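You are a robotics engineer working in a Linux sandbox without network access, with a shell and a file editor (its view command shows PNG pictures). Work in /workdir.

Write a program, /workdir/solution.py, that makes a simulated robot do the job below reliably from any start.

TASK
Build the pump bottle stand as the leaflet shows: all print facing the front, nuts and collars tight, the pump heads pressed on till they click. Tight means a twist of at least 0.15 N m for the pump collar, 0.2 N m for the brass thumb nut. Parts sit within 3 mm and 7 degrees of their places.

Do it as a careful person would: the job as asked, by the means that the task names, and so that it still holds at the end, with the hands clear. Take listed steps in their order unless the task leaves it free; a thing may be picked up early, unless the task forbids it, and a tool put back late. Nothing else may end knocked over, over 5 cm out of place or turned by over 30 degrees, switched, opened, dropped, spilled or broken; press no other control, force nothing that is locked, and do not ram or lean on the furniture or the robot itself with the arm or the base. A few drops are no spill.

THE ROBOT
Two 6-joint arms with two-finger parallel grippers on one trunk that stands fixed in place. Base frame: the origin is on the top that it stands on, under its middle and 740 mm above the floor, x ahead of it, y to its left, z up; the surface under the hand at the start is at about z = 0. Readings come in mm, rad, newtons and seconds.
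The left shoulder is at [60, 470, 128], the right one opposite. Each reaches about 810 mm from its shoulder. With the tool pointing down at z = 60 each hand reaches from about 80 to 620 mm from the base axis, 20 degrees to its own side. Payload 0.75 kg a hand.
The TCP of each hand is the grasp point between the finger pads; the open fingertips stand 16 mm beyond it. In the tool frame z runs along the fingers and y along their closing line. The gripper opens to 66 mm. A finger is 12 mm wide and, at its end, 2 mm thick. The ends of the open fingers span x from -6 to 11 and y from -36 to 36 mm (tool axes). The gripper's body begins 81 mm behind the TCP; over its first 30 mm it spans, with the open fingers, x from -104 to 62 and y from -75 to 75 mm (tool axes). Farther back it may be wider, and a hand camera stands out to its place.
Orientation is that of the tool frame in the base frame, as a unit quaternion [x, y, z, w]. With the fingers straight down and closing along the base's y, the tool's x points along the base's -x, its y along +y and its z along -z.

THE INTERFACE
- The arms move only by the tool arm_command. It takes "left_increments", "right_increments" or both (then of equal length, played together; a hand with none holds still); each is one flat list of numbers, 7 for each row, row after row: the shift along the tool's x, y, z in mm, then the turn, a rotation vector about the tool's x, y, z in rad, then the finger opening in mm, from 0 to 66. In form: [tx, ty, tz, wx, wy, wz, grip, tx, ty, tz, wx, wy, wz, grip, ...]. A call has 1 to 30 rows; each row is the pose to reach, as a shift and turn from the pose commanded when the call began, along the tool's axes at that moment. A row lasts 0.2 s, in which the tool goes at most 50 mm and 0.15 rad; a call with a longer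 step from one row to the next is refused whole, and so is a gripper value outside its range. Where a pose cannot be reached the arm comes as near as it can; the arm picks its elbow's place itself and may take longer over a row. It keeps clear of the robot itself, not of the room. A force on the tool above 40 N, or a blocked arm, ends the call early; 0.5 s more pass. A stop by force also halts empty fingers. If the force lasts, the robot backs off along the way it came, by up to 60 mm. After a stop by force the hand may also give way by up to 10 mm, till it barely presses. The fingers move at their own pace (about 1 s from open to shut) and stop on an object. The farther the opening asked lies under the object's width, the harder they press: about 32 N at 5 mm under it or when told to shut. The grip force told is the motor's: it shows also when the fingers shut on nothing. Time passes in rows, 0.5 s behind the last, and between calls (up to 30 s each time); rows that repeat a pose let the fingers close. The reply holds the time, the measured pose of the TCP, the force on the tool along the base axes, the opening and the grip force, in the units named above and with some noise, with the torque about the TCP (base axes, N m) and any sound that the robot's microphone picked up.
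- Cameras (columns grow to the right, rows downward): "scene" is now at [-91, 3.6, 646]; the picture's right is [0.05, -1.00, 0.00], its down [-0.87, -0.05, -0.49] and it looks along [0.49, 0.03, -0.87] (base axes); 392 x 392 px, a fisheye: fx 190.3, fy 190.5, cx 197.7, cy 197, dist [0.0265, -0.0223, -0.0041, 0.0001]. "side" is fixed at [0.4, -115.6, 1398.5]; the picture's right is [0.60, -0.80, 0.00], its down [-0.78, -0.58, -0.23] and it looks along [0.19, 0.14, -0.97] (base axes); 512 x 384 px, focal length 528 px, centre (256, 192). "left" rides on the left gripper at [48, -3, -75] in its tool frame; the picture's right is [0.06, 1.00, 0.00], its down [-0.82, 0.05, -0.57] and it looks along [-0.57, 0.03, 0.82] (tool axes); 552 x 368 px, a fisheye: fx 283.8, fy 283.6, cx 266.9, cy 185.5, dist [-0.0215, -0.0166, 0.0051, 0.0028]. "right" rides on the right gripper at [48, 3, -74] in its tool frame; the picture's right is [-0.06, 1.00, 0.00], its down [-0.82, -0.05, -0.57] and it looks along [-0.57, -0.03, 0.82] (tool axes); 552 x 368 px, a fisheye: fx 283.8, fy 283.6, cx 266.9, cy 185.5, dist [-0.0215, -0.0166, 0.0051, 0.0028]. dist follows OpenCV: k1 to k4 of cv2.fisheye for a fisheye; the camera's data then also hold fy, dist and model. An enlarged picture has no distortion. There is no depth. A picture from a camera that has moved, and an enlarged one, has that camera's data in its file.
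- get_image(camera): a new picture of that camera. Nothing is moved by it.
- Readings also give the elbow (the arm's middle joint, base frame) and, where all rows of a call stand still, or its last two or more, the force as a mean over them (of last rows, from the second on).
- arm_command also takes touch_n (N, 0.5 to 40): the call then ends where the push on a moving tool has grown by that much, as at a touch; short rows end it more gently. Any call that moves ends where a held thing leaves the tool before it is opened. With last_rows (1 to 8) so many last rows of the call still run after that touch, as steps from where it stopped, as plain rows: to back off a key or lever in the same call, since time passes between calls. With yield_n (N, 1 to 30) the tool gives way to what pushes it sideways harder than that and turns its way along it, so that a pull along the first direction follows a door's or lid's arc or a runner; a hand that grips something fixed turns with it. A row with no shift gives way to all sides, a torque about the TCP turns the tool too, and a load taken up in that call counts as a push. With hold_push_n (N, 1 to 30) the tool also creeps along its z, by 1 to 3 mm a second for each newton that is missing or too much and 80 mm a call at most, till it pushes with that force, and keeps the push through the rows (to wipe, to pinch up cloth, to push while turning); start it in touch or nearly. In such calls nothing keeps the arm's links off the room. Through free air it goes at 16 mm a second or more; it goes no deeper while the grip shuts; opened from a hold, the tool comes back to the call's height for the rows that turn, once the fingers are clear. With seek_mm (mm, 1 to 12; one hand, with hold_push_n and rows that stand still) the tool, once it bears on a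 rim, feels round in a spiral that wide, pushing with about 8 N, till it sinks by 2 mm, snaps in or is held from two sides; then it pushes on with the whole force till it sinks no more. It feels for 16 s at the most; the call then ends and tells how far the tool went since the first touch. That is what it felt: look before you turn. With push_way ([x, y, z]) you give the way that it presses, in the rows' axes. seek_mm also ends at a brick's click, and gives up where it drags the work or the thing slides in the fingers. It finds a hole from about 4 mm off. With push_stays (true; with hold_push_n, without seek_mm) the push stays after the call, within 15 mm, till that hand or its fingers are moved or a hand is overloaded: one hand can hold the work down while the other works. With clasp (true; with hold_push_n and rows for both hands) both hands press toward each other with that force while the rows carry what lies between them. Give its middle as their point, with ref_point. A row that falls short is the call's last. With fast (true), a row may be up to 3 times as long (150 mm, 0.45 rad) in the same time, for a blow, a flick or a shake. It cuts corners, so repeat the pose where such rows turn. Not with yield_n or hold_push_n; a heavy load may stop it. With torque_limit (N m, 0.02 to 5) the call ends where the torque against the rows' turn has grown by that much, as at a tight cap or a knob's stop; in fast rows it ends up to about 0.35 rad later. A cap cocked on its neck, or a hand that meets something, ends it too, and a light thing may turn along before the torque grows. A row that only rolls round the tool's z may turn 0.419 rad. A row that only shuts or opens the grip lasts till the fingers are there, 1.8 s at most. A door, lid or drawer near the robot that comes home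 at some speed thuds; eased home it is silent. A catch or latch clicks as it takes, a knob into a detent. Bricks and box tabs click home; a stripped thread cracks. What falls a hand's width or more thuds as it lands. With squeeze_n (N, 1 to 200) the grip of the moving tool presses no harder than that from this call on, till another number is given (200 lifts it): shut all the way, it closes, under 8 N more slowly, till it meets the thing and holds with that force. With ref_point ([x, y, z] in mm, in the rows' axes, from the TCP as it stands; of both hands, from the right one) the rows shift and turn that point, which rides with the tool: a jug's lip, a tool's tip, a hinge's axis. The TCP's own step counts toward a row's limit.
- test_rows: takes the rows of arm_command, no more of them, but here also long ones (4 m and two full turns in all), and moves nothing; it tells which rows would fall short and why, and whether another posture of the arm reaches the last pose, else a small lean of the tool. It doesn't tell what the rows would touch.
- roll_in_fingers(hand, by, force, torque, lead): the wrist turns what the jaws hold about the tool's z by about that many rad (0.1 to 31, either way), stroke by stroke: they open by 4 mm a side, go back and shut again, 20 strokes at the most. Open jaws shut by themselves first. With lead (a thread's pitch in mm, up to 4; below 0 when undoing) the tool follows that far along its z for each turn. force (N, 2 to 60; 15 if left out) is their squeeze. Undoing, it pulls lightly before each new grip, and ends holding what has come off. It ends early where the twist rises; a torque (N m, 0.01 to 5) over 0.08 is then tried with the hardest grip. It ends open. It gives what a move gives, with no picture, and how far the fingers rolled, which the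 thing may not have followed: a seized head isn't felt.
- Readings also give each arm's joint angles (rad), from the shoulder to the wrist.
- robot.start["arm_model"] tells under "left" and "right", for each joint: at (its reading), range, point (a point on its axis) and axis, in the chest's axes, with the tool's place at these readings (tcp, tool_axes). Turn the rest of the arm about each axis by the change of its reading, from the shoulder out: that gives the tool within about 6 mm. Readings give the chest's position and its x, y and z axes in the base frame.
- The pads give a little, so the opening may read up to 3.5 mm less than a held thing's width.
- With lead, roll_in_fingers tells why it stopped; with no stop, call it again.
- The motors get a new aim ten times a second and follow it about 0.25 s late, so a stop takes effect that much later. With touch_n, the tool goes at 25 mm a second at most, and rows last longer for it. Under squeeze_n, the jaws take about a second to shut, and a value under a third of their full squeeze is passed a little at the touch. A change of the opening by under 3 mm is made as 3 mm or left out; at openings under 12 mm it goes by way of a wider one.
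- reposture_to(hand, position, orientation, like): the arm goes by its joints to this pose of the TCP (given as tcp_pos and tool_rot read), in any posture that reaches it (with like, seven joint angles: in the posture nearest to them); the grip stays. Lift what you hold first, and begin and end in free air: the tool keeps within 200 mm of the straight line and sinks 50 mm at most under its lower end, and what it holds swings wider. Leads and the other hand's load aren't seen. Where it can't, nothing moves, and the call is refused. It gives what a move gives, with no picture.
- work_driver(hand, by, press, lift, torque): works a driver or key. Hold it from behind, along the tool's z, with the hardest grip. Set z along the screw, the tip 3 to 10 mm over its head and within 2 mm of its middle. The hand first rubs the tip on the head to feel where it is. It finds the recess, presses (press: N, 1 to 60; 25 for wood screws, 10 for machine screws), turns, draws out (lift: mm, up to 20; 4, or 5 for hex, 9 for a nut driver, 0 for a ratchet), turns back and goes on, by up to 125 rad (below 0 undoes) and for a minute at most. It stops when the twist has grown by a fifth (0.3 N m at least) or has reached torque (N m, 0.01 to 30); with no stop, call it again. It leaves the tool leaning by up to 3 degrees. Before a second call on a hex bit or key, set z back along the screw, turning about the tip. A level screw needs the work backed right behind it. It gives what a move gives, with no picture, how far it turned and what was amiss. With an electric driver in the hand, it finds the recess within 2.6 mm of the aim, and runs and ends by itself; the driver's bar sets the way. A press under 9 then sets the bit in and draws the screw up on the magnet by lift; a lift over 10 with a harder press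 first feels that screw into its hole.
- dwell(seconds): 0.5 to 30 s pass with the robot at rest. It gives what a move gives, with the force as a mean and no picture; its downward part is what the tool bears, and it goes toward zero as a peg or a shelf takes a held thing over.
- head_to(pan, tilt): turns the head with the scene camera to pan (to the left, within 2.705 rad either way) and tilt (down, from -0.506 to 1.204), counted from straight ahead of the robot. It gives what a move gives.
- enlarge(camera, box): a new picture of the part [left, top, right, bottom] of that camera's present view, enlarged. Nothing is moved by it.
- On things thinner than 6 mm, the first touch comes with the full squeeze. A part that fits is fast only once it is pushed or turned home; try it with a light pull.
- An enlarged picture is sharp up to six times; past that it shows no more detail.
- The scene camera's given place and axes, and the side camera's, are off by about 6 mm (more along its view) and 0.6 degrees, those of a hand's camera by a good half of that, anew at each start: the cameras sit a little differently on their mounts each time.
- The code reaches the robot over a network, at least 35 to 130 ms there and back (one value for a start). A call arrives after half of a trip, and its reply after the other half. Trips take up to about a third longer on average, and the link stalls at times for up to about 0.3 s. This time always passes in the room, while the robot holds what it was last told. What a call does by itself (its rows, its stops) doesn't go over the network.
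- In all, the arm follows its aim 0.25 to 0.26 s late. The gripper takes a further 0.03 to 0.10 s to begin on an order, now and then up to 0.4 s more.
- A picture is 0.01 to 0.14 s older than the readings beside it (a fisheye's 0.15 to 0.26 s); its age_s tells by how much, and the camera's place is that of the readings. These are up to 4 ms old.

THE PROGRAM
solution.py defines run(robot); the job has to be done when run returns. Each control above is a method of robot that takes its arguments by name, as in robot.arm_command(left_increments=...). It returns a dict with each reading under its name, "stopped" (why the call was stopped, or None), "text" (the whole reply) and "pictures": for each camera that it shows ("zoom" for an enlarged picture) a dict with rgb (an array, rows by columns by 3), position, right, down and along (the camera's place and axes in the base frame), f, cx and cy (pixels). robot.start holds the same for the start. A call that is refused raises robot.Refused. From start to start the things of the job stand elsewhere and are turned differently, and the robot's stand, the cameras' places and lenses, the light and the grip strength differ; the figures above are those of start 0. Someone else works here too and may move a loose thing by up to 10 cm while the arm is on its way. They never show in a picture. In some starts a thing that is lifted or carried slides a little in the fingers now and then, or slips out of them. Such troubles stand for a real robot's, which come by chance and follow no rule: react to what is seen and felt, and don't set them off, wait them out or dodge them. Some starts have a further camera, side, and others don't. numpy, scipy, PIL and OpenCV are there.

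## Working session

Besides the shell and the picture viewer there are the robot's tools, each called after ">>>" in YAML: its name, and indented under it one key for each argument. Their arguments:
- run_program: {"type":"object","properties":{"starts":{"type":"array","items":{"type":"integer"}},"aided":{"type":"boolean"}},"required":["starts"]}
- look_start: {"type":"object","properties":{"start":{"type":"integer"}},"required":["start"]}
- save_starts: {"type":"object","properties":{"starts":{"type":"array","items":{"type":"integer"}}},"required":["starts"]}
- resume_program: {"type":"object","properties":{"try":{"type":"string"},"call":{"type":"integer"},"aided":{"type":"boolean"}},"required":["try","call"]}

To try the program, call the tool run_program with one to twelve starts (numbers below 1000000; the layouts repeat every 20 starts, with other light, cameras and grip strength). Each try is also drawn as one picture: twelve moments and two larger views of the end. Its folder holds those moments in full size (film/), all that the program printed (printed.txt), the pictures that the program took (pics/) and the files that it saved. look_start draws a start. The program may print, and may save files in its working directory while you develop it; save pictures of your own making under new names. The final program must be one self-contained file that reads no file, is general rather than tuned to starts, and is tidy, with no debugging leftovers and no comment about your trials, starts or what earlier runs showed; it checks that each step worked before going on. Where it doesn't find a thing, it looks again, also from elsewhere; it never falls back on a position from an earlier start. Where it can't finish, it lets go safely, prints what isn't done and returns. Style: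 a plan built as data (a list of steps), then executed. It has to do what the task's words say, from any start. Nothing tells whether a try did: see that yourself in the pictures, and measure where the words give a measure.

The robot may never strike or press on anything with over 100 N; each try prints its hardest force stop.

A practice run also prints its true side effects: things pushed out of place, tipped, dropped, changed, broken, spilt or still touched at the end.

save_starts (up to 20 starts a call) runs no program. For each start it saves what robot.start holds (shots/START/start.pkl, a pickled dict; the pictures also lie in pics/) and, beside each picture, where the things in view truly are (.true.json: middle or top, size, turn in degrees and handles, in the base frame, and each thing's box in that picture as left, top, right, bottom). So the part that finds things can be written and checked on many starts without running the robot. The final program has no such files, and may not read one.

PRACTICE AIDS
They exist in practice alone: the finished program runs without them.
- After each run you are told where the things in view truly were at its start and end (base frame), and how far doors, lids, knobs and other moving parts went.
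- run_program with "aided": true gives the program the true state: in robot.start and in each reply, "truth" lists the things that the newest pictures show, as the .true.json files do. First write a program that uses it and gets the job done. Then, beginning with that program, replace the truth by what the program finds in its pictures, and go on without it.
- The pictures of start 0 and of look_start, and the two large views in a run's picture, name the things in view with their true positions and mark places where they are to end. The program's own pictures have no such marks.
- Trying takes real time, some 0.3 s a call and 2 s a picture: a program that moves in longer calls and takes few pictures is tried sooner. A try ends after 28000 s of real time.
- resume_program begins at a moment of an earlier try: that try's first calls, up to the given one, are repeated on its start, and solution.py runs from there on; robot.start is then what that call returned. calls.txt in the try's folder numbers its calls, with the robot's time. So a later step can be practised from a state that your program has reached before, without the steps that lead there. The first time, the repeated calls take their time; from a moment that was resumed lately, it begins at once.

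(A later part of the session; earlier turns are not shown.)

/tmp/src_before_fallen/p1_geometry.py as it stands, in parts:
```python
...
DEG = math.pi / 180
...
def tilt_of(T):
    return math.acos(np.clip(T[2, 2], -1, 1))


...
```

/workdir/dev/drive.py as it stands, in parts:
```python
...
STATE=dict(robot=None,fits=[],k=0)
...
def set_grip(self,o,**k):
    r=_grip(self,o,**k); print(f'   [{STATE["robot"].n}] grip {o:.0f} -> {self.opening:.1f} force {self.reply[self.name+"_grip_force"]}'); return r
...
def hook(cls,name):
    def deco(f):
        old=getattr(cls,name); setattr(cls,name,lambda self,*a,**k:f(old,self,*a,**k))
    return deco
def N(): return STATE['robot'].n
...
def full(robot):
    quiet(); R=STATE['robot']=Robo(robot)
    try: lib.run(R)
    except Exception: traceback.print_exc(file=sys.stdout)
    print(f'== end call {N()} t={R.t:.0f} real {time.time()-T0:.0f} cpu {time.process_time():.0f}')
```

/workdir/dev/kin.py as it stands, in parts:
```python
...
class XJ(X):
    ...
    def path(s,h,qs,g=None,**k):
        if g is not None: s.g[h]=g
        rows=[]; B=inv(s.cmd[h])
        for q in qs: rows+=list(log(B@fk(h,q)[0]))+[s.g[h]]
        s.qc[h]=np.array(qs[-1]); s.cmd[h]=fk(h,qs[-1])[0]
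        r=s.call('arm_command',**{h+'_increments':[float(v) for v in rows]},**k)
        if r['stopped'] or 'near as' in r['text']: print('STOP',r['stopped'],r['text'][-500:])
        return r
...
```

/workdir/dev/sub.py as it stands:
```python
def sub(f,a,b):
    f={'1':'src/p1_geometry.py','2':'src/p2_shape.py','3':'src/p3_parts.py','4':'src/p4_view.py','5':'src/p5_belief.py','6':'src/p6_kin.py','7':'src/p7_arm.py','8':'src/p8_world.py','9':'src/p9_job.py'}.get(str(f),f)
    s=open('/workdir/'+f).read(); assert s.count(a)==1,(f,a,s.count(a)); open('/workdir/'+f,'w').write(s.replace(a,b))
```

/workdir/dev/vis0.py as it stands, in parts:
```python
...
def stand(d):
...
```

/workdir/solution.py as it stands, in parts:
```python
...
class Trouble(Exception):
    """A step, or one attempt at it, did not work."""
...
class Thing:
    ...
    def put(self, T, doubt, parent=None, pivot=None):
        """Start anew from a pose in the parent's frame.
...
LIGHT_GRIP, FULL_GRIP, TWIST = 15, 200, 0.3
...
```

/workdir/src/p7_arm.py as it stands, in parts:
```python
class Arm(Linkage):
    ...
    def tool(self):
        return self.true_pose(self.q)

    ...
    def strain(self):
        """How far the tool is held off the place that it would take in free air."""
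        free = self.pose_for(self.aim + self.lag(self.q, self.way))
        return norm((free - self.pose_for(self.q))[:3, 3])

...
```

```bash
cd /workdir; cp solution.py /tmp/sol_v3.py; PYTHONPATH=dev python3 - <<'E'
from sub import sub
sub(9,"""        arm.set_grip(0)
        if arm.opening < 5:
            raise Trouble('the grip on a post failed')""","""        arm.set_grip(0, squeeze_n=TOWING_GRIP)
        if arm.opening < 5:
            raise Trouble('the grip on a post failed')""")
sub(9,"""        arm.set_grip(44)
        stand.put(""","""        arm.set_grip(44, squeeze_n=FULL_GRIP)
        stand.put(""")
sub(9,"LIGHT_GRIP, FULL_GRIP, TWIST = 15, 200, 0.3","TOWING_GRIP, LIGHT_GRIP, FULL_GRIP, TWIST = 10, 15, 200, 0.3")
E
cat dev/drive.py | head -150; cat dev/make.sh
```

```text
"""dev driver: runs the plan with logging, overlays and checkpoints"""
import sys; sys.path.insert(0,'/workdir/dev')
import lib,io,traceback,json
from lib import *
class Robo:
    def __init__(s,robot,n=0): s._r=robot; s.start=robot.start; s.Refused=robot.Refused; s.n=n; s.t=0; s.truth=[]
    def __getattr__(s,name):
        def f(**k):
            r=getattr(s._r,name)(**k); s.n+=1; s.t=r.get('time_s',s.t)
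            if r.get('truth'): s.truth=r['truth']
            txt=r['text']
            if r.get('stopped') or name in('roll_in_fingers',) or 'click' in txt.lower() or 'thud' in txt.lower() or 'out of reach' in txt or 'sound' in txt.lower() or 'hear' in txt.lower():
                keep=[l for l in txt.split('\n') if not l.startswith(('left_','right_','chest','head ','time_s'))]
                print(f'   [{s.n}] !',' | '.join(l for l in keep if 'joints allow' not in l)[:300])
            return r
        return f
T0=time.time()
STATE=dict(robot=None,fits=[],k=0)
_match=Eyes.match; _measure=Eyes.measure; _settle=Arm.settle; _grip=Arm.set_grip
def match(self,view,shape,nominal,keys,screens,*a):
    before=nominal(); fit=_match(self,view,shape,nominal,keys,screens,*a); STATE['fits'].append((view,shape,screens,fit,before)); return fit
def measure(self,view,thing,*doubts):
    STATE['fits']=[]; ok=_measure(self,view,thing,*doubts); F=[f for f in STATE['fits'] if f[3]]; n=STATE['robot'].n
    if not F: return ok
    view,shape,screens,fit,before=([f for f in F if f[3].mean is self.belief.mean] or [max(F,key=lambda f:f[3].share)])[0]
    d=inv(before)@fit.seen
    if view.arm or not ok or STATE.get('all'):
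        print(f'   [{n}] see {thing.name}{" (held)" if isinstance(thing.parent,Arm) else ""}: {"ok" if ok else "FAIL"} {"/".join("%.2f"%f[3].share for f in F)} s{fit.surprise:.1f} d={d[:3,3].round(1)} {(untwist(d)[3:]/DEG).round(1)}')
        os.makedirs('ov',exist_ok=True); STATE['k']+=1
        cv2.imwrite(f'ov/{n:04d}_{STATE["k"]:03d}.jpg',draw(view,shape,fit.seen,screens),[cv2.IMWRITE_JPEG_QUALITY,90])
    return ok
def settle(self,T,point=(0,0,0),*a,**k):
    n=STATE['robot'].n; m0=apply(T,point)-apply(self.tool,point); r=_settle(self,T,point,*a,**k); m=apply(T,point)-apply(self.tool,point)
    print(f'   [{n}] settle {r} {STATE["robot"].n-n} calls miss {m0.round(1)} -> {m.round(1)} {norm(untwist(inv(T)@self.tool)[3:])/DEG:.1f}deg strain {self.strain():.1f}'); return r
def set_grip(self,o,**k):
    r=_grip(self,o,**k); print(f'   [{STATE["robot"].n}] grip {o:.0f} -> {self.opening:.1f} force {self.reply[self.name+"_grip_force"]}'); return r
Eyes.match=match; Eyes.measure=measure; Arm.settle=settle; Arm.set_grip=set_grip
def named():
    d={k:v for k,v in vars(lib).items() if isinstance(v,Kind)}; d['PLAN']=PLAN; return d
class P(pickle.Pickler):
    def persistent_id(s,o):
        if isinstance(o,Robo): return 'robot'
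        if isinstance(o,Kind) or o is PLAN: return [k for k,v in named().items() if v is o][0]
class U(pickle.Unpickler):
    def persistent_load(s,i): return STATE['robot'] if i=='robot' else named()[i]
def checkpoint(b,i):
    os.makedirs('ck',exist_ok=True)
    for v in b.eyes.lenses.values(): v._maps={}
    with open(f'ck/{i}.pkl','wb') as f: P(f).dump((b,b.robot.n))

def hook(cls,name):
    def deco(f):
        old=getattr(cls,name); setattr(cls,name,lambda self,*a,**k:f(old,self,*a,**k))
    return deco
def N(): return STATE['robot'].n
def truth(word='',near=None,r=40):
    return '; '.join(f"{t['name']} {t['centre']} y{t.get('yaw')} t{t.get('tilt')}" for t in STATE['robot'].truth if word in t['name'] and (near is None or norm(np.array(t['centre'][:2])-near[:2])<r))
def word(step): return {PUMP_BODY:'pump body',PUMP_COLLAR:'collar',PUMP_HEAD:'head'}.get(step.kind,step.name)
@hook(Builder,'carry_out')
def _(old,b,s):
    i=PLAN.index(s); checkpoint(b,i); print(f'== {i} {s.name} call {N()} t={b.robot.t:.0f} real {time.time()-T0:.0f} cpu {time.process_time():.0f}')
    if i>=STATE.get('stop',99): return False
    return old(b,s)
@hook(Builder,'recover')
def _(old,b,s):
    print(f'!! recover [{N()}]',[(a.name,a.opening,a.held and a.held.name) for a in b.arms.values()],truth(word(s))); old(b,s)
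    p=b.parts[s.name]; print(f'   [{N()}] recovered', p.known and p.T[:3,3], getattr(p.parent,'name',None),'|',truth(word(s)),'|',truth('stand'))
@hook(Builder,'spot')
def _(old,b,views,part,*a):
    r=old(b,views,part,*a)
    if not r or N()>12 and part.kind is not STAND and STATE.get('was',{}).get(part.name) is None: print(f'   [{N()}] spot',part.name,r and (part.T[:3,3],round(yaw_of(part.T)/DEG),round(tilt_of(part.T)/DEG)))
    return r
@hook(Builder,'drag_post')
def _(old,b,post,place):
    print(f'   [{N()}] drag',b.stand.T[:2,3],round(yaw_of(b.stand.T)/DEG),post[0],place[:2]); old(b,post,place)
@hook(Builder,'sink')
def _(old,b,arm,s):
    r=old(b,arm,s); print(f'   [{N()}] sink',r,(inv(b.goal(s))@arm.held.T)[:3,3],arm.force); return r
@hook(Builder,'confirm')
def _(old,b,s,gap):
    p=b.parts[s.name]; off=inv(b.goal(s))@p.T
    print(f'   [{N()}] CONFIRM {s.name}',b.sits(s,gap),off[:3,3].round(1),f'tilt {tilt_of(off)/DEG:.1f} yaw {yaw_of(off)/DEG:.1f} |',truth(word(s),p.T[:3,3]),'|',truth('stand')); old(b,s,gap)
@hook(Builder,'regrip')
def _(old,b,arm,s,*a,**k):
    old(b,arm,s,*a,**k); print(f'   [{N()}] regrip gap',b.gap(s).round(1),apply(inv(arm.tool),b.parts[s.name].T[:3,3]),'stand',b.stand.T[:2,3].round(),round(yaw_of(b.stand.T)/DEG,1))
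_twist=Arm.twist.fget; TW=[]
def twist_(a): v=_twist(a); TW.append((v,a.aim[5]-a.q[5],a.opening,*a.force)); return v
Arm.twist=property(twist_)
@hook(Builder,'tighten')
def _(old,b,arm,s):
    TW.clear(); r=old(b,arm,s); W=np.array(TW); print(f'   [{N()}] TWISTS {s.name}',r,W[:,0]); print('      lag',(W[:,1]*100).round(1),'open',W[:,2].round(1),'force',W[0,3:],W[-1,3:]); return r
@hook(Arm,'press')
def _(old,a):
    n=N(); r=old(a); print(f'   [{N()}] PRESS',r,N()-n-1,'steps'); return r
@hook(Eyes,'identify')
def _(old,e,view,thing):
    STATE['fits']=[]; t=time.process_time(); r=old(e,view,thing); F=[f for f in STATE['fits'] if f[3]]
    print(f'   [{N()}] identify',thing.name,r,f'{time.process_time()-t:.0f}s',' '.join(f'{tilt_of(e.camera(view)@f[3].seen)/DEG:.0f}:{f[3].share:.2f}' for f in sorted(F,key=lambda f:-f[3].share)[:8]),'->',thing.T[:3,3],f'tilt {tilt_of(thing.T)/DEG:.0f} axis',thing.T[:3,2])
    os.makedirs('ov',exist_ok=True); STATE['k']+=1
    if F: cv2.imwrite(f'ov/{N():04d}_{STATE["k"]:03d}.jpg',draw(view,F[-1][1],F[-1][3].seen,F[-1][2]))
    return r
@hook(Builder,'choose_slant')
def _(old,b,arm,part):
    hold,lean=old(b,arm,part); T=part.T@hold; print(f'   [{N()}] slant in part {180-tilt_of(hold)/DEG:.0f} world {180-tilt_of(T)/DEG:.0f} y {T[2,1]:.2f} place {lean/DEG:.0f} q',arm.joints_for(T)); return hold,lean
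@hook(Builder,'set_down')
def _(old,b,arm,T,w):
    p=arm.held; print(f'   [{N()}] set_down',T[:3,3],arm.joints_for(T),f'tilt {tilt_of(T@p.local)/DEG:.0f}'); old(b,arm,T,w); print('      ->',arm.tool[:3,3],arm.force)
def quiet():
    f=open('log.txt','w',buffering=1); sys.stdout=f
def resume(robot,run,i):
    quiet(); run=os.path.basename(glob.glob(f'/workdir/runs/{run}*')[0])
    R=STATE['robot']=Robo(robot); b,R.n=U(open(f'/workdir/runs/{run}/ck/{i}.pkl','rb')).load()
    for t in b.things: t.astray=getattr(t,'astray',False)
    return b
def steps(b,first,last=19):
    for s in PLAN[first:last]:
        if not b.carry_out(s): return False
    checkpoint(b,last); print(f'== end call {N()} t={b.robot.t:.0f} real {time.time()-T0:.0f}'); return True
def full(robot):
    quiet(); R=STATE['robot']=Robo(robot)
    try: lib.run(R)
    except Exception: traceback.print_exc(file=sys.stdout)
    print(f'== end call {N()} t={R.t:.0f} real {time.time()-T0:.0f} cpu {time.process_time():.0f}')
#!/bin/sh
cat /workdir/src/p*.py > ${1:-/workdir/solution.py}
```

```bash
cd /workdir; cat > solution.py <<'E'
import sys; sys.path.insert(0,'/workdir/dev')
import drive
from drive import *
drive.STATE['stop']=1
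IN=[False]
@hook(Builder,'drag_post')
def _(old,b,post,place):
    IN[0]=True
    try: old(b,post,place)
    finally: IN[0]=False
@hook(Arm,'play')
def _(old,a,aims,*k,**o):
    r=old(a,aims,*k,**o)
    if IN[0] and a.grip==0: print(f'   [{N()}] PLAY',a.name,len(aims),r,'force',a.force,'open',a.opening,'gf',a.reply[a.name+'_grip_force'],'tcp',a.tool[:3,3].round(),'tilt',round(180-tilt_of(a.tool)/DEG,1),'strain',a.strain().round(1))
    return r
def run(robot): drive.full(robot)
E
```

```text
(no output)
```

>>> run_program:
  starts: [1062,1061]

```text
start 1062: the program ran to its end; ended at 282 s after 113 calls; force stops 0; side effects: none; picture: runs/062_start1062/film.png
truly, at the start (base frame, mm): bottle stand middle [307.0, -96.0, 62.0], turned -93.0 degrees; shampoo bottle middle [396.0, 245.0, 65.0], turned -83.0 degrees; shampoo sign middle [232.0, 153.0, 17.0], turned -83.0 degrees; pump body middle [440.0, -300.0, 72.0], turned -90.0 degrees; conditioner bottle middle [389.0, 177.0, 65.0], turned -83.0 degrees; conditioner sign middle [214.0, 292.0, 17.0], turned -83.0 degrees; pump body middle [440.0, -370.0, 72.0], turned -90.0 degrees; body wash bottle middle [386.0, 328.0, 65.0], turned -83.0 degrees; body wash sign middle [223.0, 223.0, 17.0], turned -83.0 degrees; pump body middle [440.0, -440.0, 72.0], turned -90.0 degrees; locking bar middle [297.0, 232.0, 18.0], turned -83.0 degrees; pump collar middle [305.0, -300.0, 13.0], turned -90.0 degrees; pump head middle [364.0, -300.0, 17.0], turned -90.0 degrees; pump collar middle [305.0, -370.0, 13.0], turned -90.0 degrees; pump head middle [364.0, -370.0, 17.0], turned -90.0 degrees; pump collar middle [305.0, -440.0, 13.0], turned -90.0 degrees
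truly, at the end (base frame, mm): bottle stand middle [249.0, 3.0, 62.0], turned 158.0 degrees; shampoo bottle middle [396.0, 245.0, 65.0], turned -83.0 degrees; shampoo sign middle [232.0, 153.0, 17.0], turned -83.0 degrees; pump body middle [440.0, -300.0, 72.0], turned -90.0 degrees; conditioner bottle middle [389.0, 177.0, 65.0], turned -83.0 degrees; conditioner sign middle [214.0, 292.0, 17.0], turned -83.0 degrees; pump body middle [440.0, -370.0, 72.0], turned -90.0 degrees; body wash bottle middle [386.0, 328.0, 65.0], turned -83.0 degrees; body wash sign middle [223.0, 223.0, 17.0], turned -83.0 degrees; pump body middle [440.0, -440.0, 72.0], turned -90.0 degrees; locking bar middle [297.0, 232.0, 18.0], turned -83.0 degrees; pump collar middle [305.0, -300.0, 13.0], turned -90.0 degrees; pump head middle [364.0, -300.0, 17.0], turned -90.0 degrees; pump collar middle [305.0, -370.0, 13.0], turned -90.0 degrees; pump head middle [364.0, -370.0, 17.0], turned -90.0 degrees; pump collar middle [305.0, -440.0, 13.0], turned -90.0 degrees

start 1061: the program ran to its end; ended at 255 s after 98 calls; force stops 0; side effects: none; picture: runs/062_start1061/film.png
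truly, at the start (base frame, mm): bottle stand middle [326.0, 76.0, 62.0], turned -119.0 degrees; shampoo bottle middle [400.0, 385.0, 65.0], turned 72.0 degrees; shampoo sign middle [217.0, 309.0, 17.0], turned -90.0 degrees; pump body middle [440.0, -150.0, 72.0], turned -90.0 degrees; conditioner bottle middle [396.0, 267.0, 65.0], turned 171.0 degrees; conditioner sign middle [218.0, 449.0, 17.0], turned -90.0 degrees; pump body middle [440.0, -220.0, 72.0], turned -90.0 degrees; body wash bottle middle [393.0, 462.0, 65.0], turned -90.0 degrees; body wash sign middle [218.0, 379.0, 17.0], turned -90.0 degrees; pump body middle [440.0, -290.0, 72.0], turned -90.0 degrees; locking bar middle [293.0, 379.0, 18.0], turned -90.0 degrees; pump collar middle [305.0, -150.0, 13.0], turned -90.0 degrees; pump head middle [364.0, -150.0, 17.0], turned -90.0 degrees; pump collar middle [305.0, -220.0, 13.0], turned -90.0 degrees; pump head middle [364.0, -220.0, 17.0], turned -90.0 degrees; pump collar middle [305.0, -290.0, 13.0], turned -90.0 degrees
truly, at the end (base frame, mm): bottle stand middle [252.0, 10.0, 62.0], turned 161.0 degrees; shampoo bottle middle [400.0, 385.0, 65.0], turned 72.0 degrees; shampoo sign middle [217.0, 309.0, 17.0], turned -90.0 degrees; pump body middle [440.0, -150.0, 72.0], turned -90.0 degrees; conditioner bottle middle [396.0, 267.0, 65.0], turned 171.0 degrees; conditioner sign middle [218.0, 449.0, 17.0], turned -90.0 degrees; pump body middle [440.0, -220.0, 72.0], turned -90.0 degrees; body wash bottle middle [393.0, 462.0, 65.0], turned -90.0 degrees; body wash sign middle [218.0, 379.0, 17.0], turned -90.0 degrees; pump body middle [440.0, -290.0, 72.0], turned -90.0 degrees; locking bar middle [293.0, 379.0, 18.0], turned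 -90.0 degrees; pump collar middle [305.0, -150.0, 13.0], turned -90.0 degrees; pump head middle [364.0, -150.0, 17.0], turned -90.0 degrees; pump collar middle [305.0, -220.0, 13.0], turned -90.0 degrees; pump head middle [364.0, -220.0, 17.0], turned -90.0 degrees; pump collar middle [305.0, -290.0, 13.0], turned -90.0 degrees
```

```bash
cd /workdir; grep -h 'drag\|PLAY\| ! \|grip\|recover' runs/062*/log.txt | cut -c1-170
```

```text
   [35] drag [324.4   75.81] -119 118.0 [170.71  -2.32]
   [39] PLAY right 2 True force [-2.4 -5.8  2.9] open 9.9 gf 9.6 tcp [268. -26.  58.] tilt 0.3 strain 4.0
   [39] grip 0 -> 9.9 force 9.6
   [40] PLAY right 12 True force [ 3.3 -4.8 -8. ] open 5.7 gf 9.2 tcp [180.  -3.  67.] tilt 0.9 strain 9.6
   [41] PLAY right 2 True force [ 5.4 -0.3 -3.4] open 4.9 gf 9.3 tcp [173.   1.  67.] tilt 0.4 strain 9.1
   [42] PLAY right 2 True force [-2.4 -9.6  7.8] open 4.9 gf 8.7 tcp [173.   1.  67.] tilt 0.4 strain 5.0
   [43] grip 44 -> 44.1 force 0.2
   [45] drag [267.4   87.02] -140 -118.0 [399.29  -2.32]
   [50] PLAY left 2 True force [ 2.4 -1.9  6.3] open 9.9 gf 18.2 tcp [362. 163.  59.] tilt 0.1 strain 2.9
   [50] grip 0 -> 9.9 force 18.2
   [51] PLAY left 18 True force [ 5.4 -6.1  7.3] open 0.8 gf 7.0 tcp [402.   3.  67.] tilt 1.0 strain 4.9
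   [52] ! stopped in row 2 (left hand): the held thing left the tool; the commanded pose is now the measured one
   [52] PLAY left 2 False force [  8.6 -13.4   2.8] open 0.0 gf 23.6 tcp [399.  -0.  64.] tilt 1.9 strain 0.0
!! recover [52] [('left', 0.0, None), ('right', 44.1, None)] 
   [54] grip 12 -> 12.2 force 0.1
   [59] recovered [302.99   3.24   0.  ] None |  | 
   [59] drag [302.99   3.24] -178 -118.0 [355.88 -33.73]
   [66] PLAY left 2 True force [  9.3 -12.3  -0.5] open 9.9 gf 10.9 tcp [423.   5.  60.] tilt 3.7 strain 2.2
   [66] grip 0 -> 9.9 force 10.9
   [67] ! stopped in row 9 (left hand): the held thing left the tool; the commanded pose is now the measured one
   [67] PLAY left 9 False force [  7.8 -13.7   3. ] open 0.0 gf 0.0 tcp [360. -32.  69.] tilt 3.6 strain 0.0
   [68] PLAY left 2 True force [-15.6  26.1  -0.6] open 0.0 gf 0.0 tcp [359. -30.  61.] tilt 1.3 strain 2.2
   [69] grip 44 -> 42.2 force 0.1
   [71] drag [280.5  -23.25] 173 118.0 [134.12  46.99]
   [76] PLAY left 2 True force [-1.4  6.5  3.3] open 9.9 gf 9.7 tcp [166.  -5.  61.] tilt 0.1 strain 0.9
   [76] grip 0 -> 9.9 force 9.7
   [77] PLAY left 8 True force [  7.3 -18.6  -3.8] open 8.4 gf 8.0 tcp [143.  45.  70.] tilt 1.1 strain 7.1
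   [78] PLAY left 2 True force [  8.7 -16.9  -2.4] open 8.4 gf 8.5 tcp [143.  46.  70.] tilt 1.3 strain 13.9
   [79] PLAY left 2 True force [ 4.  -8.2  0.6] open 1.1 gf 8.8 tcp [130.  47.  67.] tilt 1.0 strain 12.4
   [80] PLAY left 2 True force [-0.5 -3.4  2. ] open 1.1 gf 9.0 tcp [130.  47.  67.] tilt 0.9 strain 16.2
   [81] PLAY left 2 True force [-0.5  6.1 10.6] open 0.8 gf 29.8 tcp [131.  47.  67.] tilt 0.7 strain 5.0
   [82] grip 44 -> 44.5 force 0.0
   [84] drag [255.92  13.95] 159 118.0 [134.12  46.99]
   [88] PLAY left 2 True force [ 0.7 -2.1  6.1] open 9.9 gf 9.3 tcp [149.  54.  61.] tilt 0.3 strain 1.7
   [88] grip 0 -> 9.9 force 9.3
   [89] PLAY left 3 True force [ 4.4 15.  -4.8] open 10.3 gf 10.1 tcp [144.  50.  65.] tilt 1.1 strain 10.8
   [90] PLAY left 2 True force [ 4.9 17.8  1.6] open 9.9 gf 9.5 tcp [141.  46.  65.] tilt 0.6 strain 12.5
   [91] PLAY left 2 True force [8.3 6.6 8.1] open 9.9 gf 8.9 tcp [139.  44.  65.] tilt 0.3 strain 14.0
   [92] PLAY left 2 True force [-1.7 11.   5.4] open 9.9 gf 8.8 tcp [139.  44.  65.] tilt 0.1 strain 2.8
   [93] grip 44 -> 43.7 force 0.0
   [35] drag [308.5  -95.94] -93 118.0 [ 211.05 -167.97]
   [39] PLAY right 2 True force [-1.8 -3.   1.8] open 9.8 gf 12.1 tcp [ 305. -210.   60.] tilt 0.2 strain 2.3
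   [39] grip 0 -> 9.8 force 12.1
   [40] PLAY right 12 True force [ 8.1 14.6 -4.4] open 9.8 gf 12.6 tcp [ 210. -170.   60.] tilt 2.0 strain 10.8
   [41] PLAY right 2 True force [ 6.  10.4 -4.1] open 9.8 gf 12.4 tcp [ 211. -168.   61.] tilt 1.3 strain 12.5
   [42] PLAY right 2 True force [ 9.2 14.2 -0.2] open 9.8 gf 12.3 tcp [ 211. -168.   60.] tilt 0.2 strain 2.3
   [43] grip 44 -> 43.7 force 0.0
   [45] drag [258.31 -67.23] -115 -118.0 [396.3    1.32]
   [50] PLAY left 2 True force [ 2.6 -5.1  7. ] open 9.8 gf 10.6 tcp [306.  37.  59.] tilt 0.0 strain 2.6
   [50] grip 0 -> 9.8 force 10.6
   [51] PLAY left 11 True force [-23.1  24.9  -4. ] open 9.8 gf 11.6 tcp [386.  -4.  58.] tilt 0.5 strain 15.4
   [52] PLAY left 2 True force [-24.5  24.1  -4.9] open 9.8 gf 10.9 tcp [389.  -4.  60.] tilt 0.7 strain 19.5
   [53] PLAY left 2 True force [-24.1  22.   -9.6] open 9.8 gf 10.4 tcp [394.  -2.  64.] tilt 0.3 strain 17.9
   [54] PLAY left 3 True force [ 18.3 -26.9   2.4] open 10.1 gf 11.6 tcp [394.  -1.  63.] tilt 2.3 strain 1.5
   [55] grip 44 -> 44.2 force 0.0
   [57] drag [310.39 -83.21] -136 118.0 [168.47   0.63]
   [64] PLAY right 2 True force [-1.   0.6  5.2] open 9.8 gf 11.6 tcp [ 228. -163.   62.] tilt 0.2 strain 2.6
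   [64] grip 0 -> 9.8 force 11.6
   [65] PLAY right 19 True force [ -3.6 -22.2  -3. ] open 10.1 gf 12.1 tcp [169.  -3.  61.] tilt 1.3 strain 10.0
   [66] PLAY right 2 True force [-3.1 -7.7  0. ] open 9.8 gf 11.0 tcp [169.   0.  61.] tilt 1.0 strain 11.4
   [67] PLAY right 2 True force [ 5.9 18.9 -0.2] open 9.8 gf 11.5 tcp [169.   0.  61.] tilt 0.5 strain 0.6
   [68] grip 44 -> 43.7 force 0.1
   [70] drag [278.42   8.81] -174 -118.0 [395.88 -79.36]
   [75] PLAY right 2 True force [-11.4 -16.4   0.2] open 10.6 gf 10.7 tcp [399.  19.  54.] tilt 5.5 strain 7.5
   [75] grip 0 -> 10.6 force 10.7
   [76] PLAY right 11 True force [15.5 24.1 -1.6] open 10.1 gf 8.9 tcp [392. -77.  56.] tilt 1.3 strain 16.3
   [77] PLAY right 2 True force [  8.7  18.7 -10.7] open 9.8 gf 8.2 tcp [394. -78.  59.] tilt 0.8 strain 19.4
   [78] PLAY right 2 True force [ -7.4   0.8 -14.7] open 9.8 gf 8.6 tcp [395. -78.  61.] tilt 0.7 strain 21.9
   [79] PLAY right 2 True force [ -5.5   4.  -12.6] open 9.8 gf 8.3 tcp [397. -79.  63.] tilt 0.4 strain 22.0
   [80] PLAY right 2 True force [ 9.2 11.9 -1.9] open 9.8 gf 8.0 tcp [397. -79.  63.] tilt 0.1 strain 1.2
   [81] grip 44 -> 43.7 force 0.1
   [83] drag [280.16 -46.15] 164 118.0 [134.12  42.62]
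   [88] PLAY left 2 True force [0.  0.7 4.6] open 9.8 gf 11.4 tcp [168. -12.  59.] tilt 0.3 strain 3.4
   [88] grip 0 -> 9.8 force 11.4
   [89] PLAY left 8 True force [ 10.7 -19.3  -8.4] open 9.8 gf 11.6 tcp [147.  44.  64.] tilt 0.7 strain 12.0
   [90] PLAY left 2 True force [ 11.5 -18.7  -6.3] open 9.8 gf 11.6 tcp [141.  45.  64.] tilt 0.7 strain 13.2
   [91] PLAY left 2 True force [ 12.8 -17.1  -3.7] open 9.8 gf 11.6 tcp [140.  45.  65.] tilt 0.3 strain 15.1
   [92] PLAY left 2 True force [ 0.8 -2.4 11.3] open 9.8 gf 12.2 tcp [140.  45.  64.] tilt 0.3 strain 2.5
   [93] grip 44 -> 43.7 force 0.0
   [95] drag [247.12  -7.79] 153 -118.0 [355.88 -38.1 ]
   [102] PLAY right 2 True force [-10.9 -14.5   0. ] open 9.8 gf 9.0 tcp [354. -62.  57.] tilt 0.5 strain 6.2
   [102] grip 0 -> 9.8 force 9.0
   [103] PLAY right 4 True force [-11.9 -24.1  -8.8] open 10.1 gf 9.0 tcp [362. -44.  61.] tilt 1.5 strain 11.4
   [104] PLAY right 2 True force [7.  2.3 2.5] open 9.8 gf 8.7 tcp [363. -42.  61.] tilt 0.9 strain 14.8
   [105] PLAY right 2 True force [13.7  7.8  7. ] open 9.8 gf 9.2 tcp [363. -42.  61.] tilt 0.7 strain 18.6
   [106] PLAY right 2 True force [15.4  8.   6.5] open 9.8 gf 9.3 tcp [363. -42.  60.] tilt 0.6 strain 22.7
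   [107] PLAY right 2 True force [ -9.6 -13.8  -2.6] open 9.8 gf 8.4 tcp [363. -42.  60.] tilt 0.1 strain 1.5
   [108] grip 44 -> 43.7 force 0.0
```

```bash
cd /workdir; PYTHONPATH=dev python3 - <<'E'
from sub import sub
sub(9,"TOWING_GRIP, LIGHT_GRIP, FULL_GRIP, TWIST = 10, 15, 200, 0.3","LIGHT_GRIP, TOWING_GRIP, FULL_GRIP, TWIST = 15, 20, 200, 0.3")
E
dev/make.sh; cp solution.py /tmp/sol_v3.py; python3 -c "import solution; print(len(solution.PLAN))"; grep -n 'print(\|open(\|/workdir' solution.py
```

```text
19
1280:    def read_print(self, view, thing):
1375:                print(f'{step.name}: {trouble}')
1385:                    print(f'{arm.name} hand: {trouble}')
1453:            self.eyes.read_print(view, part)
1681:            self.eyes.read_print(view, part)
2069:    print('Not done: ' + ', '.join(step.name for step in left_over) if left_over else 'Done.')
```

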